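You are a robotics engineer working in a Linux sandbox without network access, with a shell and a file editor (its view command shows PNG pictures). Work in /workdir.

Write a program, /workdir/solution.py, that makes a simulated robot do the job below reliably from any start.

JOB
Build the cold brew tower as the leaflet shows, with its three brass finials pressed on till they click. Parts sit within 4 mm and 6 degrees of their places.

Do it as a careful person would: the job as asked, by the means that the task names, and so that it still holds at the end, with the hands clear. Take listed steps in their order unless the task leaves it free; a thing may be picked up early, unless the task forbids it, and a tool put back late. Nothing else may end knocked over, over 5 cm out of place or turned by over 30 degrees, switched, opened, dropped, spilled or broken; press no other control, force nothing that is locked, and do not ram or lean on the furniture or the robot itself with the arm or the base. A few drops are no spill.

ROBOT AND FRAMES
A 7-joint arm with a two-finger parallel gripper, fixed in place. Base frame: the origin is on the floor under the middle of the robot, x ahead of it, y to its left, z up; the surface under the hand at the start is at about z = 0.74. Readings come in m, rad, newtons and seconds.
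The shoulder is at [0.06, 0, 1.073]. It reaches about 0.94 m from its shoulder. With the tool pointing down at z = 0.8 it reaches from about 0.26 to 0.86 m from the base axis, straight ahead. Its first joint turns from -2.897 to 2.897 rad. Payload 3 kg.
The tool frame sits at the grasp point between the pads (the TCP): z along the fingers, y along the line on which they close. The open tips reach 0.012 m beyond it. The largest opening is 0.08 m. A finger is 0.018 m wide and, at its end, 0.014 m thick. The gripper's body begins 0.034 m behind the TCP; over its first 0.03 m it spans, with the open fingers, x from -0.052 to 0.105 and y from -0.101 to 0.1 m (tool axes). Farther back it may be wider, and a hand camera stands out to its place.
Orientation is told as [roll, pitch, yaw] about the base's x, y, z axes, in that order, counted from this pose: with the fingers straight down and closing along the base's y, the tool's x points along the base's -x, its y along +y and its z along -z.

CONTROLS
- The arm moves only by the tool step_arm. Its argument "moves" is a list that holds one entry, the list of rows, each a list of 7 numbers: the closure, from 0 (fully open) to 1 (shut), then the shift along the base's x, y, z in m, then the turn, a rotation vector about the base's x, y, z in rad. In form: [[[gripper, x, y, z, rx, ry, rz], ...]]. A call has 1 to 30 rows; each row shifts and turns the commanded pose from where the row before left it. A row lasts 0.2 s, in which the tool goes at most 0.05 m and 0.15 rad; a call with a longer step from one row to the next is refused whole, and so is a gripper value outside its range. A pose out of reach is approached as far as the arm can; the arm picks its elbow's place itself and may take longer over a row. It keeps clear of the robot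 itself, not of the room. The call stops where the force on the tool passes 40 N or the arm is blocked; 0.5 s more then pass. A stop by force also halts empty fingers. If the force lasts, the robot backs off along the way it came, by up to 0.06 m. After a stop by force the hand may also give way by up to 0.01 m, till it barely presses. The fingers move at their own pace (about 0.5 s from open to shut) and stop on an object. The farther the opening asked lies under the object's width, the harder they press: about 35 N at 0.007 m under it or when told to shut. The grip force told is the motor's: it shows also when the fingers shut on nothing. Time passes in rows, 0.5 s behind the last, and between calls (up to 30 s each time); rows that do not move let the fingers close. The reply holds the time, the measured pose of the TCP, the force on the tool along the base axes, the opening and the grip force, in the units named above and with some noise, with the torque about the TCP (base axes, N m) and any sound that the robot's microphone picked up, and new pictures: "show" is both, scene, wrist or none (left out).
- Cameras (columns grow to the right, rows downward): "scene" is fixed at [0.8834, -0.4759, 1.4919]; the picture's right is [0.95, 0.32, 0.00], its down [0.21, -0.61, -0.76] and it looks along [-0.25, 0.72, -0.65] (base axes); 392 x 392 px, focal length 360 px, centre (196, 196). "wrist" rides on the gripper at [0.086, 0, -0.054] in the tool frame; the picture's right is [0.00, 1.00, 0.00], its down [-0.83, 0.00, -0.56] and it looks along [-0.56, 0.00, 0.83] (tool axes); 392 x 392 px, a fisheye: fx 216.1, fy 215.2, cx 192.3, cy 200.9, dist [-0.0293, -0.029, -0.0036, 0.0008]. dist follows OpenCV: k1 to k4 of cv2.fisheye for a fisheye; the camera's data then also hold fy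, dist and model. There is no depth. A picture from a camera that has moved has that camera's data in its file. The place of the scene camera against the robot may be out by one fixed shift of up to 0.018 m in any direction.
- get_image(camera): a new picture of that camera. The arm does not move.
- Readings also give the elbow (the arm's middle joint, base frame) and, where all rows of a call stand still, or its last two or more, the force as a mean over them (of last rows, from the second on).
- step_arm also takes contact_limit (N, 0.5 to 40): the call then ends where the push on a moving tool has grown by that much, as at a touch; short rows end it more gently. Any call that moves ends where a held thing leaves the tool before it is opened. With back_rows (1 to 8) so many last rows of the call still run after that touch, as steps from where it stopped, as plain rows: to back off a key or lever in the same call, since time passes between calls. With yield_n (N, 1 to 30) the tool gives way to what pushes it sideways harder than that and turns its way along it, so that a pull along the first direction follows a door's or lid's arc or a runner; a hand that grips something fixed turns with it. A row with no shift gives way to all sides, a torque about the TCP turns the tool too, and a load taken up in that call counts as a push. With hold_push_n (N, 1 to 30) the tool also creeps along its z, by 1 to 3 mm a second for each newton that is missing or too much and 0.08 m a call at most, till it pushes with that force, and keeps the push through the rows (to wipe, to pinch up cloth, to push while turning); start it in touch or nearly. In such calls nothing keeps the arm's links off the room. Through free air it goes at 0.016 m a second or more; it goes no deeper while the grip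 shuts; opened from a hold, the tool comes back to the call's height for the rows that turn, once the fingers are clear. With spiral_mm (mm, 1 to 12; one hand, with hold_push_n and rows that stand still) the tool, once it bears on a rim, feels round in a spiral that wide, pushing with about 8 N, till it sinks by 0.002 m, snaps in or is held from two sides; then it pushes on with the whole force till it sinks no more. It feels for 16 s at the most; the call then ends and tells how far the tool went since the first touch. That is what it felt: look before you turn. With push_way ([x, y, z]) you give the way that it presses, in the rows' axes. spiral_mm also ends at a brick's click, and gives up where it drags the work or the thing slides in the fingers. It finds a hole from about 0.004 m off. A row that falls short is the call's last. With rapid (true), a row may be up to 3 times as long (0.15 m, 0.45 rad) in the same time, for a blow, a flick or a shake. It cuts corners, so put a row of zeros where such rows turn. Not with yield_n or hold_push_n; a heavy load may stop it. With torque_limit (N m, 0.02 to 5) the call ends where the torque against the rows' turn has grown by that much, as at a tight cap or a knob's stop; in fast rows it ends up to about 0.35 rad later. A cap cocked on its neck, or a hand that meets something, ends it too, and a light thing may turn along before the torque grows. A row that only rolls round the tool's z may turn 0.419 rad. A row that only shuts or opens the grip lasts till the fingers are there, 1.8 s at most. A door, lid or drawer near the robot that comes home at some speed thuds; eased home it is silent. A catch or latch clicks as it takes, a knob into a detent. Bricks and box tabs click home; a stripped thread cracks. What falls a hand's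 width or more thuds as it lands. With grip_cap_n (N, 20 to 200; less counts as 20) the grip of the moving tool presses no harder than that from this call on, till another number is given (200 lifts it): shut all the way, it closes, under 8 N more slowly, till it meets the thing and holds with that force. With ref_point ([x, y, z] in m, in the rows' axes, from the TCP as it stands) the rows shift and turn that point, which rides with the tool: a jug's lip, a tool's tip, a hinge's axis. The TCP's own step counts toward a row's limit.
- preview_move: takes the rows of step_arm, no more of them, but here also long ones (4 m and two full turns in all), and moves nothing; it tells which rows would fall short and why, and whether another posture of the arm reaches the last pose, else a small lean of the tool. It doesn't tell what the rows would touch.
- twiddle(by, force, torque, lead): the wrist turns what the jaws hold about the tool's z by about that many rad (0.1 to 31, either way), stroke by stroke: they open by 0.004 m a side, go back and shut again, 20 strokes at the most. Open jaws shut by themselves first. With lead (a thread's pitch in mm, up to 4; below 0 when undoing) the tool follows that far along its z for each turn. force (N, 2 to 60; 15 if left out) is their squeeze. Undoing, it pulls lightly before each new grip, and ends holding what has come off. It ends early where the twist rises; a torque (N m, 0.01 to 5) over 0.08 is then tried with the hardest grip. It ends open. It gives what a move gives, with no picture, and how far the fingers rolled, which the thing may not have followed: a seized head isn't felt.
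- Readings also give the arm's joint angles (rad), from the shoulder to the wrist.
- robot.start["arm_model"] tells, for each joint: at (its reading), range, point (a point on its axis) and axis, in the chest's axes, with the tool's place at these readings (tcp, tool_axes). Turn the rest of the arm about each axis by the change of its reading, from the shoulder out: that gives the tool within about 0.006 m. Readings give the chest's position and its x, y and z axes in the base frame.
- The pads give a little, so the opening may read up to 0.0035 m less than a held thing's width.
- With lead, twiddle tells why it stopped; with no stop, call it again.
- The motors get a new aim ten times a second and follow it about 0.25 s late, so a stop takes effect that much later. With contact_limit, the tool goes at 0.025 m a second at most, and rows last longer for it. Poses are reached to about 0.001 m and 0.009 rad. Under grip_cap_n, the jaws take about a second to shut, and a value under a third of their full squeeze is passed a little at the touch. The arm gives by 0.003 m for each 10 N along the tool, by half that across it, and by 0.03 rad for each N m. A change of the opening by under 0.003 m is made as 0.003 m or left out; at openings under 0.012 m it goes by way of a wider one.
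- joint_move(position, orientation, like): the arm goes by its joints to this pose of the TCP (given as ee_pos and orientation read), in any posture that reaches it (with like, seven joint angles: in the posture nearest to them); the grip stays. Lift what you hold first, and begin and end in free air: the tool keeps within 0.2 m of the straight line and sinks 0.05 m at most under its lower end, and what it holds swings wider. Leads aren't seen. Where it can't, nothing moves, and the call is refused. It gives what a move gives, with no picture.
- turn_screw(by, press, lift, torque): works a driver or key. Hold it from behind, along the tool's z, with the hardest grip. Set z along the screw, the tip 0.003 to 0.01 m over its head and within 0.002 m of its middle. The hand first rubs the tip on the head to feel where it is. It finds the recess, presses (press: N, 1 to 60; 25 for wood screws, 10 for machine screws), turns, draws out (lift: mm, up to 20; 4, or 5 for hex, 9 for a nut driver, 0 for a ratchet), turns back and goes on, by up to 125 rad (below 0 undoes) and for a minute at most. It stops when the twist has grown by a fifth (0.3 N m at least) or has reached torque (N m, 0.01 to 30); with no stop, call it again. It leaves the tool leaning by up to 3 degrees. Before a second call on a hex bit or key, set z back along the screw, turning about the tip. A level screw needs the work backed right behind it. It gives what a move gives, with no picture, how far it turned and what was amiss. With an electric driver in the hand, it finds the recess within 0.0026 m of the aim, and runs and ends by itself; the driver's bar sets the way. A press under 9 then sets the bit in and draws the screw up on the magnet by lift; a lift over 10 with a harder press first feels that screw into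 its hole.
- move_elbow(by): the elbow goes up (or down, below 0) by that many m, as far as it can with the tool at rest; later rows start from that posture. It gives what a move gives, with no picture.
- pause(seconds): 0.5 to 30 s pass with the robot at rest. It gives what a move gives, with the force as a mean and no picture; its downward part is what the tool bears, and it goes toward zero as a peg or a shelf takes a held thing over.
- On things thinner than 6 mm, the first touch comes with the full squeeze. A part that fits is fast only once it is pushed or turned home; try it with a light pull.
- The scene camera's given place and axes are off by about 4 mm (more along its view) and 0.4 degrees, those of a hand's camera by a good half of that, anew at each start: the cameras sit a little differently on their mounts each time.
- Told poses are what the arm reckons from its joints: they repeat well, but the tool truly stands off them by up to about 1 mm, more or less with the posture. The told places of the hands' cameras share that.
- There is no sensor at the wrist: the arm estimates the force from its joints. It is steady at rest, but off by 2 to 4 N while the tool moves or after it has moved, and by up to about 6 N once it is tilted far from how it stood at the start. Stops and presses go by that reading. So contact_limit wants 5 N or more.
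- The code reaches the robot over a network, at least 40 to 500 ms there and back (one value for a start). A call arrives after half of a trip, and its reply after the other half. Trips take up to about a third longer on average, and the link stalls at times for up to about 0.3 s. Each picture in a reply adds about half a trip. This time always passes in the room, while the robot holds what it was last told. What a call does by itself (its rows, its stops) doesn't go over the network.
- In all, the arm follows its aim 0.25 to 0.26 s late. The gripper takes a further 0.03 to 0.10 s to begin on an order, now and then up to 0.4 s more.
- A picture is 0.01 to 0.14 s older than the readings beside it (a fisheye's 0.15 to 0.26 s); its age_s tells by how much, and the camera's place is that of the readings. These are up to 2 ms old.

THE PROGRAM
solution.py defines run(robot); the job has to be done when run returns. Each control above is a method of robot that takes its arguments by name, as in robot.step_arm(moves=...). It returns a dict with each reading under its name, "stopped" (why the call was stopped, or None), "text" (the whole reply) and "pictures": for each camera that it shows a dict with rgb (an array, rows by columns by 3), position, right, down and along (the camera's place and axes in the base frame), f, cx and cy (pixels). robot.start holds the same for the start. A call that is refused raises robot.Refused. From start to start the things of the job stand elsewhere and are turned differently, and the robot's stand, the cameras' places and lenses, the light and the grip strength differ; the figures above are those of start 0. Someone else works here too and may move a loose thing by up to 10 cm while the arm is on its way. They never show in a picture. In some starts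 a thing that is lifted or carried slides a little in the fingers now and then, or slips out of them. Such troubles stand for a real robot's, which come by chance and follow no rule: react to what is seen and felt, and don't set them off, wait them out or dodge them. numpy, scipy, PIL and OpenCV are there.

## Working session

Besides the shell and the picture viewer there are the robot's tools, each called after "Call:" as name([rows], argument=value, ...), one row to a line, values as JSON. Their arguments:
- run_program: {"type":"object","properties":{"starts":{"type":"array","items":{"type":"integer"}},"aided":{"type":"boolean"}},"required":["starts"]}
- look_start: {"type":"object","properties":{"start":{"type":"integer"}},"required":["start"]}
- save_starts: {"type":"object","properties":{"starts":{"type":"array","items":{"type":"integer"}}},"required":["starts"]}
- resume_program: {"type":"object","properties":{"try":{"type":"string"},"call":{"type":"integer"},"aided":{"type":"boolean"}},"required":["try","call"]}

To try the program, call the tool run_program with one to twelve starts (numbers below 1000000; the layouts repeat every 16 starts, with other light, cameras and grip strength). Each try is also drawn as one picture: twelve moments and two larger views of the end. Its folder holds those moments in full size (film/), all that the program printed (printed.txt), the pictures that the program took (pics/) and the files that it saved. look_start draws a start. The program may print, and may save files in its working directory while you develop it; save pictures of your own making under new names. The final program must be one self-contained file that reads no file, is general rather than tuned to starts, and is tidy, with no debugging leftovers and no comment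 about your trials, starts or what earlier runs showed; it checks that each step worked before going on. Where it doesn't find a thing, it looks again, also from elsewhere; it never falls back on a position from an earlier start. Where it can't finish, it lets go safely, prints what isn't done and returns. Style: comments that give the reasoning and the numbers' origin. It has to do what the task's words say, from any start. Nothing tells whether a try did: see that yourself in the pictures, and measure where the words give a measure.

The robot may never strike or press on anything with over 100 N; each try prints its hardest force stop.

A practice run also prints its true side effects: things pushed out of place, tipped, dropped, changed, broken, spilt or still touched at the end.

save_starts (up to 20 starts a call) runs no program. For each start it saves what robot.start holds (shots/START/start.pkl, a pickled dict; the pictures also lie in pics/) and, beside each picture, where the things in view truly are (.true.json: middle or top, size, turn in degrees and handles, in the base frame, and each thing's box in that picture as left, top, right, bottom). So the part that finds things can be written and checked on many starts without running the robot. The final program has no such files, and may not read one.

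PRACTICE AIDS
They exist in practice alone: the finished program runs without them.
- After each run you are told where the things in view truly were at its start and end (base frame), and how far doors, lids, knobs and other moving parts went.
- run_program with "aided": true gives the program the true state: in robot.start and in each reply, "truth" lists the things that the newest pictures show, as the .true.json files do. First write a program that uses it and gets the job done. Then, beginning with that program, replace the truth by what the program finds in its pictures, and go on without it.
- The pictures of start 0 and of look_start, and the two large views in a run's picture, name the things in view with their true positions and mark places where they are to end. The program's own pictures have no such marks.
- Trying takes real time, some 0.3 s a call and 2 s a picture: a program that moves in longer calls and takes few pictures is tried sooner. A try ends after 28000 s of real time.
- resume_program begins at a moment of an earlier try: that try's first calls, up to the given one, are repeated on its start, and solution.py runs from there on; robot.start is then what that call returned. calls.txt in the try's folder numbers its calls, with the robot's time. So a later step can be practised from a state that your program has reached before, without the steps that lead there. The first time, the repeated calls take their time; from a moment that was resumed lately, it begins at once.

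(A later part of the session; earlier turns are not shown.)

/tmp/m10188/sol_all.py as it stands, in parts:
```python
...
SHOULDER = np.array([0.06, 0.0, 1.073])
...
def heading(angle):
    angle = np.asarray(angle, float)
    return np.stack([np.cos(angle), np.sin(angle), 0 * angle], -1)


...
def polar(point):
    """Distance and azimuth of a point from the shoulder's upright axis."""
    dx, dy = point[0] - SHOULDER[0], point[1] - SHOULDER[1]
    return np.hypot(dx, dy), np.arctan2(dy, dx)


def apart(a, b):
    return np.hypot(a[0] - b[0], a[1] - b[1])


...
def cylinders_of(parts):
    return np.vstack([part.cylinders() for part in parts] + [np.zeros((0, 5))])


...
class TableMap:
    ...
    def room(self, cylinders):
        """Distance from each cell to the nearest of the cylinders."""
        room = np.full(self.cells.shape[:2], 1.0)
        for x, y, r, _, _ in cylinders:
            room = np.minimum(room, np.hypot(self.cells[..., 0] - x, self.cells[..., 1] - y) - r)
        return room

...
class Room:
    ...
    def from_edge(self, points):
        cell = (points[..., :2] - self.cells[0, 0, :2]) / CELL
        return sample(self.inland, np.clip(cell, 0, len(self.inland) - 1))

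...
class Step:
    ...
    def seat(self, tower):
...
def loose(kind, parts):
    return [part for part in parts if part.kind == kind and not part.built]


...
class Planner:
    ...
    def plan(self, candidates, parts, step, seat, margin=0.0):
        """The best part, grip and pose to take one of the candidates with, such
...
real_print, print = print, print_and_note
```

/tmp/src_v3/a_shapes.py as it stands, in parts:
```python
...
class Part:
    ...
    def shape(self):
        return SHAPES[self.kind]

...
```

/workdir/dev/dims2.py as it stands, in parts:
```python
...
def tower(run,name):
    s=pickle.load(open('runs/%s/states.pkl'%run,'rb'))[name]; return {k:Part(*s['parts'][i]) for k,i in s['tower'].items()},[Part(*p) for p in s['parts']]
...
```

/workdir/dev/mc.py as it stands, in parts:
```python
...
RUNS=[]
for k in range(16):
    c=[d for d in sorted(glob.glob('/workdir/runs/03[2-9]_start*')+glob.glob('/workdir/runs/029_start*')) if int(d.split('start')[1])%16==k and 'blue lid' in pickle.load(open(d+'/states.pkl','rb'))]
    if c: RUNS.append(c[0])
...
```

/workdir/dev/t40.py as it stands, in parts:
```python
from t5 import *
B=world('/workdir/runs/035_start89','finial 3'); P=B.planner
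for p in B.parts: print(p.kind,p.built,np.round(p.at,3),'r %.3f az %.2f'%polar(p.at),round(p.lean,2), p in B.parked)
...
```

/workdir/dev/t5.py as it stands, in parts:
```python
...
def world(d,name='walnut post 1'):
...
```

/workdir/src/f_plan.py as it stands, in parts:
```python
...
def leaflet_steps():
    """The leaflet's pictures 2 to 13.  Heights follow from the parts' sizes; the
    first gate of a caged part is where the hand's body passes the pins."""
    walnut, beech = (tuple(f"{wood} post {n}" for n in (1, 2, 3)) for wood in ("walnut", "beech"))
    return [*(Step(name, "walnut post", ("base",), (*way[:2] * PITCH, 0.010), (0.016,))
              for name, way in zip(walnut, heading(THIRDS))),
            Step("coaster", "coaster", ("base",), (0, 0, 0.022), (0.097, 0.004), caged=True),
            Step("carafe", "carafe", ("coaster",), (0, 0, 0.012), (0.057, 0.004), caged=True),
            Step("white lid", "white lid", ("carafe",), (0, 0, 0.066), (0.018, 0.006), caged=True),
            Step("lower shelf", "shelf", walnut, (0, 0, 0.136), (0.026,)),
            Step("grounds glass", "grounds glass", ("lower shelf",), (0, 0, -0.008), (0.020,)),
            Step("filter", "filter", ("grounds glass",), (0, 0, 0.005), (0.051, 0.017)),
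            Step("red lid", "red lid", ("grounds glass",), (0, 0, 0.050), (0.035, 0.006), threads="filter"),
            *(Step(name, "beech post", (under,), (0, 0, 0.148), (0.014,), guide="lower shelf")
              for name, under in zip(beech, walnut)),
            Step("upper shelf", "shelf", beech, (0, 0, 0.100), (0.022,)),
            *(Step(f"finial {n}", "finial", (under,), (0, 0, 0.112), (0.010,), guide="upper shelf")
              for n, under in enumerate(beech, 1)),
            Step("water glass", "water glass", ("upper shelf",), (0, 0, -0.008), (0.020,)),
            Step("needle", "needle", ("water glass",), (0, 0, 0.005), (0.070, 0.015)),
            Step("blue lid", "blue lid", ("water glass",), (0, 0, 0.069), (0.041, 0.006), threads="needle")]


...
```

Call:
run_program(starts=[94,95,96,97,98,99,100,101,102,103,104,105])

```text
start 94: the program ran to its end; ended at 1452 s after 569 calls; force stops 0; side effects: none; picture: runs/038_start94/film.png
truly, at the start (base frame, m): round tower base middle [0.485, 0.369, 0.753], turned -46.0 degrees; long walnut post middle [0.41, 0.713, 0.829], turned -57.0 degrees; short beech post middle [0.381, 0.665, 0.825], turned -57.0 degrees; long walnut post middle [0.437, 0.671, 0.829], turned -57.0 degrees; short beech post middle [0.408, 0.623, 0.825], turned -57.0 degrees; long walnut post middle [0.464, 0.628, 0.829], turned -57.0 degrees; short beech post middle [0.435, 0.58, 0.825], turned -57.0 degrees; three-armed shelf middle [0.32, 0.513, 0.746], turned -134.0 degrees; three-armed shelf middle [0.195, 0.732, 0.746], turned 39.0 degrees; cork coaster middle [0.493, 0.148, 0.748], turned 60.0 degrees; straight glass carafe middle [0.576, 0.219, 0.776], turned 113.0 degrees; white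 drip lid middle [0.677, -0.048, 0.748], turned 84.0 degrees; short grounds glass middle [0.733, 0.426, 0.768], turned 154.0 degrees; stemmed steel filter middle [0.66, 0.078, 0.78], turned 11.0 degrees; red shower lid middle [0.773, 0.206, 0.748], turned 164.0 degrees; tall water glass middle [0.628, 0.47, 0.777], turned 140.0 degrees
truly, at the end (base frame, m): round tower base middle [0.485, 0.369, 0.753], turned -46.0 degrees; long walnut post middle [0.42, 0.387, 0.831], turned -74.0 degrees; short beech post middle [0.501, 0.302, 0.959], turned -94.0 degrees; long walnut post middle [0.501, 0.303, 0.831], turned -104.0 degrees; short beech post middle [0.42, 0.387, 0.959], turned -71.0 degrees; long walnut post middle [0.534, 0.416, 0.831], turned -74.0 degrees; short beech post middle [0.534, 0.416, 0.959], turned -85.0 degrees; three-armed shelf middle [0.498, 0.381, 0.892], turned -46.0 degrees; three-armed shelf middle [0.489, 0.351, 1.004], turned -166.0 degrees; cork coaster middle [0.486, 0.369, 0.77], turned 73.0 degrees; straight glass carafe middle [0.487, 0.369, 0.81], turned 146.0 degrees; short grounds glass middle [0.486, 0.37, 0.906], turned 142.0 degrees; stemmed steel filter middle [0.486, 0.369, 0.923], turned -133.0 degrees; red shower lid middle [0.486, 0.369, 0.936], turned -170.0 degrees; tall water glass middle [0.486, 0.368, 1.027], turned 142.0 degrees; brass valve needle middle [0.486, 0.368, 1.047], turned -70.0 degrees
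  578 SLID grounds glass hand [ 5.613  0.401 29.26 ] [-2, -2, 129, 125]
filter: the filter slipped out of the fingers
  900 SLID red lid hand [-0.141  0.96   1.068] [61, 61, 61, 58]
finial 2: the finial slipped out of the fingers
The tower is built.
built 21 clicks 3

start 95: the program ran to its end; ended at 1178 s after 482 calls; force stops 0; side effects: none; picture: runs/038_start95/film.png
truly, at the start (base frame, m): round tower base middle [0.438, 0.368, 0.753], turned -45.0 degrees; long walnut post middle [0.413, 0.79, 0.829], turned -79.0 degrees; short beech post middle [0.369, 0.755, 0.825], turned -79.0 degrees; long walnut post middle [0.423, 0.74, 0.829], turned -79.0 degrees; short beech post middle [0.378, 0.706, 0.825], turned -79.0 degrees; long walnut post middle [0.432, 0.691, 0.829], turned -79.0 degrees; short beech post middle [0.388, 0.657, 0.825], turned -79.0 degrees; three-armed shelf middle [0.195, 0.401, 0.746], turned -58.0 degrees; three-armed shelf middle [0.108, 0.684, 0.746], turned 11.0 degrees; cork coaster middle [0.59, 0.011, 0.748], turned -46.0 degrees; straight glass carafe middle [0.56, 0.468, 0.776], turned -23.0 degrees; white drip lid middle [0.751, 0.291, 0.748], turned -126.0 degrees; short grounds glass middle [0.602, 0.131, 0.768], turned 50.0 degrees; stemmed steel filter middle [0.675, 0.319, 0.78], turned -37.0 degrees; red shower lid middle [0.752, 0.096, 0.748], turned -62.0 degrees; tall water glass middle [0.8, 0.206, 0.777], turned 69.0 degrees
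truly, at the end (base frame, m): round tower base middle [0.438, 0.368, 0.753], turned -45.0 degrees; long walnut post middle [0.372, 0.385, 0.831], turned -74.0 degrees; short beech post middle [0.372, 0.385, 0.959], turned -96.0 degrees; long walnut post middle [0.487, 0.416, 0.831], turned -99.0 degrees; short beech post middle [0.487, 0.416, 0.959], turned -101.0 degrees; long walnut post middle [0.456, 0.302, 0.831], turned -103.0 degrees; short beech post middle [0.455, 0.302, 0.959], turned -105.0 degrees; three-armed shelf middle [0.45, 0.38, 1.004], turned -45.0 degrees; three-armed shelf middle [0.451, 0.38, 0.892], turned -45.0 degrees; cork coaster middle [0.439, 0.369, 0.77], turned -31.0 degrees; straight glass carafe middle [0.439, 0.368, 0.81], turned -39.0 degrees; short grounds glass middle [0.439, 0.368, 0.906], turned 80.0 degrees; stemmed steel filter middle [0.439, 0.368, 0.923], turned -20.0 degrees; red shower lid middle [0.439, 0.369, 0.936], turned -26.0 degrees; tall water glass middle [0.438, 0.367, 1.027], turned 98.0 degrees; brass valve needle middle [0.439, 0.367, 1.047], turned -94.0 degrees
  354 SLID coaster touch [ 0.124 -0.004 -0.994] [58, 58, 60, 56]
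  457 SLID white lid touch [-1.606 -0.04  -0.321] [33, 33, 38, 53]
The tower is built.
built 21 clicks 3

start 96: the program ran to its end; ended at 1016 s after 491 calls; force stops 0; side effects: none; picture: runs/038_start96/film.png
truly, at the start (base frame, m): round tower base middle [0.605, 0.228, 0.753], turned -60.0 degrees; long walnut post middle [0.5, 0.581, 0.829], turned -7.0 degrees; short beech post middle [0.518, 0.528, 0.825], turned -7.0 degrees; long walnut post middle [0.55, 0.574, 0.829], turned -7.0 degrees; short beech post middle [0.568, 0.521, 0.825], turned -7.0 degrees; long walnut post middle [0.599, 0.568, 0.829], turned -7.0 degrees; short beech post middle [0.618, 0.515, 0.825], turned -7.0 degrees; three-armed shelf middle [0.415, 0.35, 0.746], turned -26.0 degrees; three-armed shelf middle [0.219, 0.493, 0.746], turned 25.0 degrees; cork coaster middle [0.483, 0.075, 0.748], turned 148.0 degrees; straight glass carafe middle [0.815, 0.061, 0.776], turned 33.0 degrees; white drip lid middle [0.61, -0.087, 0.748], turned 27.0 degrees; short grounds glass middle [0.697, -0.054, 0.768], turned -25.0 degrees; stemmed steel filter middle [0.941, 0.035, 0.78], turned -149.0 degrees; red shower lid middle [0.75, 0.127, 0.748], turned 10.0 degrees; tall water glass middle [0.815, -0.056, 0.777], turned 59.0 degrees
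truly, at the end (base frame, m): round tower base middle [0.605, 0.228, 0.753], turned -60.0 degrees; long walnut post middle [0.546, 0.261, 0.831], turned -32.0 degrees; short beech post middle [0.545, 0.261, 0.959], turned -28.0 degrees; long walnut post middle [0.664, 0.262, 0.831], turned -13.0 degrees; short beech post middle [0.664, 0.263, 0.959], turned -20.0 degrees; long walnut post middle [0.605, 0.16, 0.831], turned -18.0 degrees; short beech post middle [0.606, 0.16, 0.959], turned -24.0 degrees; three-armed shelf middle [0.62, 0.237, 0.892], turned -60.0 degrees; three-armed shelf middle [0.62, 0.237, 1.004], turned -59.0 degrees; cork coaster middle [0.606, 0.228, 0.77], turned 170.0 degrees; straight glass carafe middle [0.605, 0.227, 0.81], turned 31.0 degrees; white drip lid middle [0.604, 0.227, 0.848], turned 67.0 degrees; short grounds glass middle [0.606, 0.228, 0.906], turned 3.0 degrees; stemmed steel filter middle [0.606, 0.228, 0.923], turned -79.0 degrees; red shower lid middle [0.605, 0.228, 0.936], turned 43.0 degrees; tall water glass middle [0.604, 0.227, 1.027], turned 86.0 degrees
  174 SLID blue lid hand [-0.504 -0.127  0.468] [47, 47, 45, 57]
  178 SLID blue lid touch [-0.354  0.121  0.144] [40, 57, 36, 66]
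  337 SLID coaster hand [ 0.25   0.205 -0.668] [73, 73, 74, 68]
The tower is built.
built 21 clicks 3

start 97: the program ran to its end; ended at 1159 s after 526 calls; force stops 0; side effects: none; picture: runs/038_start97/film.png
truly, at the start (base frame, m): round tower base middle [0.545, 0.288, 0.753], turned -135.0 degrees; long walnut post middle [0.368, 0.665, 0.829], turned -7.0 degrees; short beech post middle [0.387, 0.612, 0.825], turned -7.0 degrees; long walnut post middle [0.418, 0.659, 0.829], turned -7.0 degrees; short beech post middle [0.436, 0.606, 0.825], turned -7.0 degrees; long walnut post middle [0.467, 0.652, 0.829], turned -7.0 degrees; short beech post middle [0.486, 0.6, 0.825], turned -7.0 degrees; three-armed shelf middle [0.308, 0.355, 0.746], turned -22.0 degrees; three-armed shelf middle [0.127, 0.516, 0.746], turned 93.0 degrees; cork coaster middle [0.42, 0.11, 0.748], turned -54.0 degrees; straight glass carafe middle [0.437, 0.204, 0.776], turned -40.0 degrees; white drip lid middle [0.739, -0.136, 0.748], turned -124.0 degrees; short grounds glass middle [0.536, 0.046, 0.768], turned 60.0 degrees; stemmed steel filter middle [0.787, 0.171, 0.78], turned 58.0 degrees; red shower lid middle [0.682, 0.018, 0.748], turned -52.0 degrees; tall water glass middle [0.706, 0.409, 0.777], turned -105.0 degrees
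truly, at the end (base frame, m): round tower base middle [0.546, 0.288, 0.753], turned -135.0 degrees; long walnut post middle [0.48, 0.27, 0.831], turned -40.0 degrees; short beech post middle [0.48, 0.27, 0.959], turned -36.0 degrees; long walnut post middle [0.563, 0.353, 0.831], turned -3.0 degrees; short beech post middle [0.563, 0.354, 0.959], turned -9.0 degrees; long walnut post middle [0.593, 0.239, 0.831], turned -9.0 degrees; short beech post middle [0.593, 0.239, 0.959], turned -17.0 degrees; three-armed shelf middle [0.55, 0.304, 0.892], turned -15.0 degrees; three-armed shelf middle [0.55, 0.304, 1.004], turned -15.0 degrees; cork coaster middle [0.546, 0.288, 0.77], turned 75.0 degrees; straight glass carafe middle [0.546, 0.288, 0.81], turned 7.0 degrees; white drip lid middle [0.547, 0.289, 0.848], turned -20.0 degrees; short grounds glass middle [0.546, 0.287, 0.906], turned 85.0 degrees; stemmed steel filter middle [0.546, 0.288, 0.923], turned 75.0 degrees; red shower lid middle [0.546, 0.288, 0.936], turned -23.0 degrees; tall water glass middle [0.546, 0.288, 1.027], turned -106.0 degrees
   53   !! outline water glass [0.705 0.41  0.74 ] 0.53
  387 SLID coaster hand [-1.496  0.765 -0.74 ] [49, 49, 75, 84]
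The tower is built.
built 21 clicks 3

start 98: the program ran to its end; ended at 1103 s after 509 calls; force stops 0; side effects: none; picture: runs/038_start98/film.png
truly, at the start (base frame, m): round tower base middle [0.519, 0.288, 0.753], turned -54.0 degrees; long walnut post middle [0.538, 0.714, 0.829], turned -63.0 degrees; short beech post middle [0.505, 0.669, 0.825], turned -63.0 degrees; long walnut post middle [0.561, 0.67, 0.829], turned -63.0 degrees; short beech post middle [0.527, 0.625, 0.825], turned -63.0 degrees; long walnut post middle [0.583, 0.625, 0.829], turned -63.0 degrees; short beech post middle [0.55, 0.58, 0.825], turned -63.0 degrees; three-armed shelf middle [0.34, 0.452, 0.746], turned -51.0 degrees; three-armed shelf middle [0.154, 0.63, 0.746], turned 90.0 degrees; cork coaster middle [0.617, 0.089, 0.748], turned -31.0 degrees; straight glass carafe middle [0.743, 0.229, 0.776], turned 93.0 degrees; white drip lid middle [0.725, -0.008, 0.748], turned -163.0 degrees; short grounds glass middle [0.536, 0.045, 0.768], turned -50.0 degrees; stemmed steel filter middle [0.591, -0.047, 0.78], turned -123.0 degrees; red shower lid middle [0.442, 0.095, 0.748], turned -20.0 degrees; tall water glass middle [0.887, 0.202, 0.777], turned -87.0 degrees
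truly, at the end (base frame, m): round tower base middle [0.519, 0.288, 0.753], turned -54.0 degrees; long walnut post middle [0.457, 0.316, 0.831], turned -81.0 degrees; short beech post middle [0.456, 0.316, 0.959], turned -81.0 degrees; long walnut post middle [0.575, 0.328, 0.831], turned -104.0 degrees; short beech post middle [0.575, 0.328, 0.959], turned -105.0 degrees; long walnut post middle [0.525, 0.22, 0.831], turned -108.0 degrees; short beech post middle [0.525, 0.22, 0.959], turned -107.0 degrees; three-armed shelf middle [0.533, 0.298, 1.004], turned -54.0 degrees; three-armed shelf middle [0.504, 0.295, 0.892], turned 65.0 degrees; cork coaster middle [0.519, 0.288, 0.77], turned 27.0 degrees; straight glass carafe middle [0.519, 0.288, 0.81], turned 112.0 degrees; white drip lid middle [0.519, 0.288, 0.848], turned -114.0 degrees; short grounds glass middle [0.519, 0.288, 0.906], turned -24.0 degrees; stemmed steel filter middle [0.518, 0.288, 0.923], turned -87.0 degrees; red shower lid middle [0.519, 0.289, 0.936], turned -2.0 degrees; tall water glass middle [0.519, 0.288, 1.027], turned -68.0 degrees
   53   !! outline water glass [0.889 0.202 0.74 ] 0.48
  301 SLID walnut post touch [-0.264 -0.186 -1.029] [2, 2, 8, 3]
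The tower is built.
built 21 clicks 3

start 99: the program ran to its end; ended at 1013 s after 459 calls; force stops 0; side effects: none; picture: runs/038_start99/film.png
truly, at the start (base frame, m): round tower base middle [0.575, 0.424, 0.753], turned 51.0 degrees; long walnut post middle [0.34, 0.65, 0.829], turned -23.0 degrees; short beech post middle [0.343, 0.594, 0.825], turned -23.0 degrees; long walnut post middle [0.386, 0.63, 0.829], turned -23.0 degrees; short beech post middle [0.389, 0.575, 0.825], turned -23.0 degrees; long walnut post middle [0.432, 0.611, 0.829], turned -23.0 degrees; short beech post middle [0.435, 0.555, 0.825], turned -23.0 degrees; three-armed shelf middle [0.31, 0.388, 0.746], turned 49.0 degrees; three-armed shelf middle [0.128, 0.513, 0.746], turned -13.0 degrees; cork coaster middle [0.651, -0.117, 0.748], turned -78.0 degrees; straight glass carafe middle [0.665, 0.0, 0.776], turned -168.0 degrees; white drip lid middle [0.537, 0.036, 0.748], turned -150.0 degrees; short grounds glass middle [0.686, 0.092, 0.768], turned -45.0 degrees; stemmed steel filter middle [0.61, 0.116, 0.78], turned 12.0 degrees; red shower lid middle [0.355, 0.202, 0.748], turned -132.0 degrees; tall water glass middle [0.729, 0.167, 0.777], turned 69.0 degrees
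truly, at the end (base frame, m): round tower base middle [0.575, 0.424, 0.753], turned 51.0 degrees; long walnut post middle [0.522, 0.466, 0.831], turned -45.0 degrees; short beech post middle [0.521, 0.466, 0.959], turned -42.0 degrees; long walnut post middle [0.638, 0.448, 0.831], turned 2.0 degrees; short beech post middle [0.639, 0.448, 0.959], turned -6.0 degrees; long walnut post middle [0.564, 0.356, 0.831], turned -7.0 degrees; short beech post middle [0.564, 0.356, 0.959], turned -4.0 degrees; three-armed shelf middle [0.562, 0.435, 1.004], turned 51.0 degrees; three-armed shelf middle [0.591, 0.43, 0.892], turned -69.0 degrees; cork coaster middle [0.575, 0.423, 0.77], turned -14.0 degrees; straight glass carafe middle [0.575, 0.423, 0.81], turned -145.0 degrees; white drip lid middle [0.576, 0.423, 0.848], turned -131.0 degrees; short grounds glass middle [0.575, 0.424, 0.906], turned -24.0 degrees; stemmed steel filter middle [0.575, 0.424, 0.923], turned 40.0 degrees; red shower lid middle [0.575, 0.424, 0.936], turned -128.0 degrees; tall water glass middle [0.575, 0.424, 1.027], turned 94.0 degrees
  287 SLID coaster hand [-0.24   0.076 -0.978] [76, 76, 77, 73]
The tower is built.
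built 21 clicks 3

start 100: the program ran to its end; ended at 1028 s after 455 calls; force stops 0; side effects: none; picture: runs/038_start100/film.png
truly, at the start (base frame, m): round tower base middle [0.47, 0.373, 0.753], turned -131.0 degrees; long walnut post middle [0.366, 0.75, 0.829], turned -13.0 degrees; short beech post middle [0.379, 0.696, 0.825], turned -13.0 degrees; long walnut post middle [0.414, 0.739, 0.829], turned -13.0 degrees; short beech post middle [0.427, 0.684, 0.825], turned -13.0 degrees; long walnut post middle [0.463, 0.727, 0.829], turned -13.0 degrees; short beech post middle [0.476, 0.673, 0.825], turned -13.0 degrees; three-armed shelf middle [0.272, 0.495, 0.746], turned -2.0 degrees; three-armed shelf middle [0.133, 0.664, 0.746], turned 77.0 degrees; cork coaster middle [0.661, 0.091, 0.748], turned 8.0 degrees; straight glass carafe middle [0.608, 0.514, 0.776], turned -131.0 degrees; white drip lid middle [0.455, 0.059, 0.748], turned 11.0 degrees; short grounds glass middle [0.517, 0.195, 0.768], turned 8.0 degrees; stemmed steel filter middle [0.607, 0.287, 0.78], turned 140.0 degrees; red shower lid middle [0.562, 0.023, 0.748], turned 174.0 degrees; tall water glass middle [0.58, 0.618, 0.777], turned 153.0 degrees
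truly, at the end (base frame, m): round tower base middle [0.47, 0.373, 0.753], turned -131.0 degrees; long walnut post middle [0.521, 0.328, 0.831], turned -21.0 degrees; short beech post middle [0.405, 0.351, 0.959], turned -33.0 degrees; long walnut post middle [0.405, 0.351, 0.831], turned -29.0 degrees; short beech post middle [0.521, 0.328, 0.959], turned -6.0 degrees; three-armed shelf middle [0.474, 0.39, 0.892], turned -11.0 degrees; three-armed shelf middle [0.454, 0.367, 1.004], turned 109.0 degrees; cork coaster middle [0.47, 0.372, 0.77], turned 79.0 degrees; straight glass carafe middle [0.47, 0.371, 0.81], turned -104.0 degrees; white drip lid middle [0.47, 0.37, 0.848], turned 83.0 degrees; short grounds glass middle [0.47, 0.374, 0.906], turned 27.0 degrees; stemmed steel filter middle [0.47, 0.373, 0.923], turned 155.0 degrees; red shower lid middle [0.47, 0.373, 0.936], turned -147.0 degrees; tall water glass middle [0.469, 0.372, 1.027], turned -164.0 degrees; brass valve needle middle [0.47, 0.372, 1.047], turned -29.0 degrees; blue water lid middle [0.469, 0.372, 1.067], turned 142.0 degrees
  148 SLID walnut post touch [ 3.728 -0.832 20.171] [-2, -2, 10, 1]
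The tower is built.
built 21 clicks 3

start 101: the program ran to its end; ended at 1104 s after 482 calls; force stops 0; side effects: none; picture: runs/038_start101/film.png
truly, at the start (base frame, m): round tower base middle [0.368, 0.438, 0.753], turned -45.0 degrees; long walnut post middle [0.265, 0.773, 0.829], turned -25.0 degrees; short beech post middle [0.266, 0.717, 0.825], turned -25.0 degrees; long walnut post middle [0.31, 0.752, 0.829], turned -25.0 degrees; short beech post middle [0.311, 0.696, 0.825], turned -25.0 degrees; long walnut post middle [0.355, 0.73, 0.829], turned -25.0 degrees; short beech post middle [0.356, 0.674, 0.825], turned -25.0 degrees; three-armed shelf middle [0.183, 0.596, 0.746], turned -48.0 degrees; three-armed shelf middle [0.028, 0.785, 0.746], turned 24.0 degrees; cork coaster middle [0.662, 0.22, 0.748], turned -155.0 degrees; straight glass carafe middle [0.434, 0.193, 0.776], turned 148.0 degrees; white drip lid middle [0.469, 0.068, 0.748], turned 34.0 degrees; short grounds glass middle [0.709, 0.088, 0.768], turned -139.0 degrees; stemmed steel filter middle [0.475, 0.356, 0.78], turned 142.0 degrees; red shower lid middle [0.576, 0.122, 0.748], turned -130.0 degrees; tall water glass middle [0.49, 0.534, 0.777], turned 104.0 degrees
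truly, at the end (base frame, m): round tower base middle [0.368, 0.438, 0.753], turned -45.0 degrees; long walnut post middle [0.302, 0.456, 0.831], turned -39.0 degrees; short beech post middle [0.302, 0.455, 0.959], turned -37.0 degrees; long walnut post middle [0.415, 0.487, 0.831], turned -73.0 degrees; short beech post middle [0.385, 0.373, 0.959], turned -89.0 degrees; long walnut post middle [0.385, 0.373, 0.831], turned 6.0 degrees; short beech post middle [0.415, 0.487, 0.959], turned -58.0 degrees; three-armed shelf middle [0.38, 0.451, 0.892], turned -45.0 degrees; three-armed shelf middle [0.351, 0.443, 1.004], turned 75.0 degrees; cork coaster middle [0.368, 0.439, 0.77], turned -128.0 degrees; straight glass carafe middle [0.368, 0.438, 0.81], turned 168.0 degrees; short grounds glass middle [0.368, 0.438, 0.906], turned -92.0 degrees; stemmed steel filter middle [0.368, 0.439, 0.923], turned 77.0 degrees; red shower lid middle [0.368, 0.438, 0.936], turned -109.0 degrees; tall water glass middle [0.368, 0.439, 1.027], turned 108.0 degrees; brass valve needle middle [0.368, 0.439, 1.047], turned -35.0 degrees
  378 SLID coaster touch [-0.446 -0.199 -0.006] [47, 47, 44, 62]
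The tower is built.
built 21 clicks 3

start 102: the program ran to its end; ended at 1126 s after 485 calls; force stops 0; side effects: none; picture: runs/038_start102/film.png
truly, at the start (base frame, m): round tower base middle [0.509, 0.368, 0.753], turned -45.0 degrees; long walnut post middle [0.445, 0.761, 0.829], turned -73.0 degrees; short beech post middle [0.404, 0.723, 0.825], turned -73.0 degrees; long walnut post middle [0.459, 0.713, 0.829], turned -73.0 degrees; short beech post middle [0.419, 0.675, 0.825], turned -73.0 degrees; long walnut post middle [0.474, 0.665, 0.829], turned -73.0 degrees; short beech post middle [0.433, 0.627, 0.825], turned -73.0 degrees; three-armed shelf middle [0.331, 0.489, 0.746], turned -44.0 degrees; three-armed shelf middle [0.2, 0.639, 0.746], turned -17.0 degrees; cork coaster middle [0.687, 0.392, 0.748], turned 67.0 degrees; straight glass carafe middle [0.701, 0.234, 0.776], turned 151.0 degrees; white drip lid middle [0.668, 0.158, 0.748], turned 141.0 degrees; short grounds glass middle [0.773, 0.325, 0.768], turned 60.0 degrees; stemmed steel filter middle [0.578, 0.039, 0.78], turned 95.0 degrees; red shower lid middle [0.808, 0.028, 0.748], turned 79.0 degrees; tall water glass middle [0.555, 0.184, 0.777], turned -75.0 degrees
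truly, at the end (base frame, m): round tower base middle [0.509, 0.368, 0.753], turned -45.0 degrees; long walnut post middle [0.443, 0.385, 0.831], turned -91.0 degrees; short beech post middle [0.443, 0.385, 0.959], turned -92.0 degrees; long walnut post middle [0.557, 0.416, 0.831], turned -94.0 degrees; short beech post middle [0.558, 0.415, 0.959], turned -95.0 degrees; long walnut post middle [0.526, 0.302, 0.831], turned -108.0 degrees; short beech post middle [0.526, 0.302, 0.959], turned -99.0 degrees; three-armed shelf middle [0.521, 0.38, 1.004], turned -45.0 degrees; three-armed shelf middle [0.521, 0.38, 0.892], turned -45.0 degrees; cork coaster middle [0.509, 0.368, 0.77], turned 62.0 degrees; straight glass carafe middle [0.509, 0.367, 0.81], turned 177.0 degrees; white drip lid middle [0.51, 0.368, 0.848], turned 164.0 degrees; short grounds glass middle [0.509, 0.368, 0.906], turned 75.0 degrees; stemmed steel filter middle [0.508, 0.368, 0.923], turned 131.0 degrees; red shower lid middle [0.509, 0.368, 0.936], turned 117.0 degrees; tall water glass middle [0.509, 0.367, 1.027], turned -86.0 degrees
The tower is built.
built 21 clicks 3

start 103: the program ran to its end; ended at 1078 s after 502 calls; force stops 0; side effects: none; picture: runs/038_start103/film.png
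truly, at the start (base frame, m): round tower base middle [0.523, 0.315, 0.753], turned -45.0 degrees; long walnut post middle [0.551, 0.702, 0.829], turned -64.0 degrees; short beech post middle [0.517, 0.657, 0.825], turned -64.0 degrees; long walnut post middle [0.573, 0.657, 0.829], turned -64.0 degrees; short beech post middle [0.539, 0.612, 0.825], turned -64.0 degrees; long walnut post middle [0.595, 0.612, 0.829], turned -64.0 degrees; short beech post middle [0.561, 0.567, 0.825], turned -64.0 degrees; three-armed shelf middle [0.343, 0.408, 0.746], turned -142.0 degrees; three-armed shelf middle [0.201, 0.56, 0.746], turned 15.0 degrees; cork coaster middle [0.389, 0.238, 0.748], turned -23.0 degrees; straight glass carafe middle [0.593, -0.079, 0.776], turned 58.0 degrees; white drip lid middle [0.616, 0.164, 0.748], turned 173.0 degrees; short grounds glass middle [0.867, 0.08, 0.768], turned -23.0 degrees; stemmed steel filter middle [0.708, 0.107, 0.78], turned -122.0 degrees; red shower lid middle [0.704, -0.132, 0.748], turned -46.0 degrees; tall water glass middle [0.627, 0.029, 0.777], turned 176.0 degrees
truly, at the end (base frame, m): round tower base middle [0.523, 0.315, 0.753], turned -45.0 degrees; long walnut post middle [0.457, 0.333, 0.831], turned -80.0 degrees; short beech post middle [0.457, 0.333, 0.959], turned -79.0 degrees; long walnut post middle [0.571, 0.364, 0.831], turned -101.0 degrees; short beech post middle [0.571, 0.364, 0.959], turned -100.0 degrees; long walnut post middle [0.541, 0.25, 0.831], turned -105.0 degrees; short beech post middle [0.541, 0.25, 0.959], turned -105.0 degrees; three-armed shelf middle [0.528, 0.299, 0.892], turned -165.0 degrees; three-armed shelf middle [0.535, 0.328, 1.004], turned -45.0 degrees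; cork coaster middle [0.524, 0.316, 0.77], turned -11.0 degrees; straight glass carafe middle [0.524, 0.315, 0.81], turned 83.0 degrees; short grounds glass middle [0.523, 0.316, 0.906], turned 6.0 degrees; stemmed steel filter middle [0.523, 0.316, 0.923], turned -98.0 degrees; red shower lid middle [0.523, 0.316, 0.936], turned -1.0 degrees; tall water glass middle [0.522, 0.316, 1.027], turned -153.0 degrees; brass valve needle middle [0.522, 0.315, 1.047], turned -75.0 degrees
The tower is built.
built 21 clicks 3

start 104: the program ran to its end; ended at 1022 s after 485 calls; force stops 0; side effects: none; picture: runs/038_start104/film.png
truly, at the start (base frame, m): round tower base middle [0.656, 0.293, 0.753], turned 49.0 degrees; long walnut post middle [0.483, 0.6, 0.829], turned -27.0 degrees; short beech post middle [0.482, 0.544, 0.825], turned -27.0 degrees; long walnut post middle [0.527, 0.577, 0.829], turned -27.0 degrees; short beech post middle [0.527, 0.522, 0.825], turned -27.0 degrees; long walnut post middle [0.572, 0.555, 0.829], turned -27.0 degrees; short beech post middle [0.571, 0.499, 0.825], turned -27.0 degrees; three-armed shelf middle [0.381, 0.314, 0.746], turned -14.0 degrees; three-armed shelf middle [0.171, 0.446, 0.746], turned 65.0 degrees; cork coaster middle [0.596, 0.136, 0.748], turned -61.0 degrees; straight glass carafe middle [0.673, 0.071, 0.776], turned -69.0 degrees; white drip lid middle [0.712, 0.0, 0.748], turned 43.0 degrees; short grounds glass middle [0.781, -0.099, 0.768], turned 18.0 degrees; stemmed steel filter middle [0.59, 0.008, 0.78], turned 93.0 degrees; red shower lid middle [0.638, -0.081, 0.748], turned -32.0 degrees; tall water glass middle [0.778, 0.171, 0.777], turned -79.0 degrees
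truly, at the end (base frame, m): round tower base middle [0.656, 0.293, 0.753], turned 49.0 degrees; long walnut post middle [0.605, 0.338, 0.831], turned -50.0 degrees; short beech post middle [0.605, 0.338, 0.959], turned -47.0 degrees; long walnut post middle [0.721, 0.315, 0.831], turned -12.0 degrees; short beech post middle [0.721, 0.315, 0.959], turned -20.0 degrees; long walnut post middle [0.643, 0.227, 0.831], turned -14.0 degrees; short beech post middle [0.643, 0.227, 0.959], turned -21.0 degrees; three-armed shelf middle [0.673, 0.299, 0.892], turned -71.0 degrees; three-armed shelf middle [0.643, 0.304, 1.004], turned 49.0 degrees; cork coaster middle [0.656, 0.294, 0.77], turned -45.0 degrees; straight glass carafe middle [0.655, 0.293, 0.81], turned -55.0 degrees; white drip lid middle [0.654, 0.293, 0.848], turned 84.0 degrees; short grounds glass middle [0.656, 0.292, 0.906], turned 51.0 degrees; stemmed steel filter middle [0.656, 0.292, 0.923], turned 119.0 degrees; red shower lid middle [0.656, 0.293, 0.936], turned 2.0 degrees; tall water glass middle [0.657, 0.294, 1.027], turned -56.0 degrees
The tower is built.
built 21 clicks 3

start 105: the program ran to its end; ended at 1255 s after 535 calls; force stops 0; side effects: none; picture: runs/038_start105/film.png
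truly, at the start (base frame, m): round tower base middle [0.648, 0.294, 0.753], turned -46.0 degrees; long walnut post middle [0.503, 0.686, 0.829], turned -49.0 degrees; short beech post middle [0.482, 0.634, 0.825], turned -49.0 degrees; long walnut post middle [0.536, 0.649, 0.829], turned -49.0 degrees; short beech post middle [0.515, 0.597, 0.825], turned -49.0 degrees; long walnut post middle [0.569, 0.611, 0.829], turned -49.0 degrees; short beech post middle [0.548, 0.559, 0.825], turned -49.0 degrees; three-armed shelf middle [0.452, 0.424, 0.746], turned -29.0 degrees; three-armed shelf middle [0.326, 0.603, 0.746], turned 46.0 degrees; cork coaster middle [0.706, 0.105, 0.748], turned -52.0 degrees; straight glass carafe middle [0.804, 0.122, 0.776], turned 74.0 degrees; white drip lid middle [0.521, 0.185, 0.748], turned -110.0 degrees; short grounds glass middle [0.769, 0.012, 0.768], turned -68.0 degrees; stemmed steel filter middle [0.85, 0.225, 0.78], turned -71.0 degrees; red shower lid middle [0.81, -0.101, 0.748], turned -107.0 degrees; tall water glass middle [0.906, 0.001, 0.777], turned 18.0 degrees
truly, at the end (base frame, m): round tower base middle [0.648, 0.294, 0.753], turned -46.0 degrees; long walnut post middle [0.583, 0.313, 0.831], turned -74.0 degrees; short beech post middle [0.664, 0.228, 0.959], turned -113.0 degrees; long walnut post middle [0.697, 0.341, 0.831], turned -104.0 degrees; short beech post middle [0.583, 0.313, 0.959], turned -71.0 degrees; long walnut post middle [0.664, 0.228, 0.831], turned -107.0 degrees; short beech post middle [0.697, 0.341, 0.959], turned -109.0 degrees; three-armed shelf middle [0.661, 0.307, 0.892], turned -46.0 degrees; three-armed shelf middle [0.632, 0.298, 1.004], turned 74.0 degrees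; cork coaster middle [0.649, 0.294, 0.77], turned -6.0 degrees; straight glass carafe middle [0.649, 0.294, 0.81], turned 111.0 degrees; white drip lid middle [0.649, 0.294, 0.848], turned -86.0 degrees; short grounds glass middle [0.649, 0.294, 0.906], turned -42.0 degrees; stemmed steel filter middle [0.648, 0.294, 0.923], turned -81.0 degrees; red shower lid middle [0.648, 0.294, 0.936], turned -157.0 degrees; tall water glass middle [0.648, 0.293, 1.027], turned 44.0 degrees
  151 SLID blue lid touch [-1.448 -0.444  0.654] [73, 73, 69, 74]
  349 SLID coaster touch [-0.539  0.35  -0.417] [49, 49, 46, 58]
red lid: the red lid slipped out of the fingers
  845 SLID shelf hand [-0.828  0.582  2.66 ] [39, 39, 57, 105]
finial 1: the finial slipped out of the fingers
 1045 SLID finial hand [-1.228  0.15  -0.057] [5, 5, 8, 5, 1]
blue lid: the blue lid slipped out of the fingers
The tower is built.
built 21 clicks 3
```

```bash
cd /workdir && cd dev && cat > t43.py <<'EOF'
from mc import *
def over(points,size,cyl):
    g=(np.hypot(points[:,None,0]-cyl[:,0],points[:,None,1]-cyl[:,1])-cyl[:,2]).min(1)
    return (g<size).sum()*.005
def line(a,b):
    pa,pb=np.array(polar(a)),np.array(polar(b)); n=max(int(apart(a,b)/.005),1); q=pa+np.linspace(0,1,n)[:,None]*(pb-pa)
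    return heading(q[:,1])*q[:,:1]+SHOULDER
res={}
for d in RUNS[:16]:
    st=pickle.load(open(d+'/states.pkl','rb'))
    for name in ('coaster','carafe','white lid','lower shelf','grounds glass','filter','red lid','upper shelf','finial 1','finial 2','finial 3','water glass','blue lid'):
        B=world(d,name); step=[s for s in B.steps if s.name==name][0]; seat=step.seat(B.tower)
        pl=B.planner.plan(loose(step.kind,B.parts),B.parts,step,seat)
        if not pl: continue
        p=pl[0]; size=np.abs(np.array(p.shape.solid)[:,:3]).sum(1).max()*(.8 if p.kind=='shelf' else 1)+.003
        cyl=cylinders_of(q for q in B.parts if q is not p and not q.built); base=B.tower['base'].at
        cut=lambda pts:pts[np.hypot(*(pts-base)[:,:2].T)>.09+size]
        now=cut(line(p.at,base)); o=over(now,size,cyl)
        best=(o+.1*len(now)*.005,o,len(now)*.005)
        for r in (.17,.22,.28):
            for a in np.arange(24)*np.pi/12:
                v=base+r*heading(a)
                if B.room.from_edge(v[None])[0]<.05 or not .35<polar(v)[0]<.72: continue
                pts=np.vstack([line(p.at,v),cut(line(v,base))]); c=over(pts,size,cyl)
                best=min(best,(c+.1*len(pts)*.005,c,len(pts)*.005))
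        res.setdefault(name,[]).append((o,len(now)*.005,best[1],best[2]))
for k,v in res.items(): print('%-14s'%k,np.round(np.mean(v,0),3))
print(np.mean(sum(res.values(),[]),0)*100)
EOF
OMP_NUM_THREADS=1 python3 t43.py
```

```text
coaster        [0.046 0.166 0.017 0.176]
carafe         [0.025 0.112 0.006 0.116]
white lid      [0.029 0.2   0.002 0.205]
lower shelf    [0.071 0.132 0.06  0.135]
grounds glass  [0.036 0.185 0.01  0.189]
filter         [0.009 0.172 0.003 0.173]
red lid        [0.018 0.23  0.    0.236]
upper shelf    [0.065 0.187 0.023 0.207]
finial 1       [0.    0.123 0.    0.122]
finial 2       [0.005 0.111 0.    0.112]
finial 3       [0.    0.106 0.    0.106]
water glass    [0.005 0.199 0.    0.199]
blue lid       [0.014 0.227 0.    0.228]
[ 2.488 16.536  0.933 16.95 ]
```

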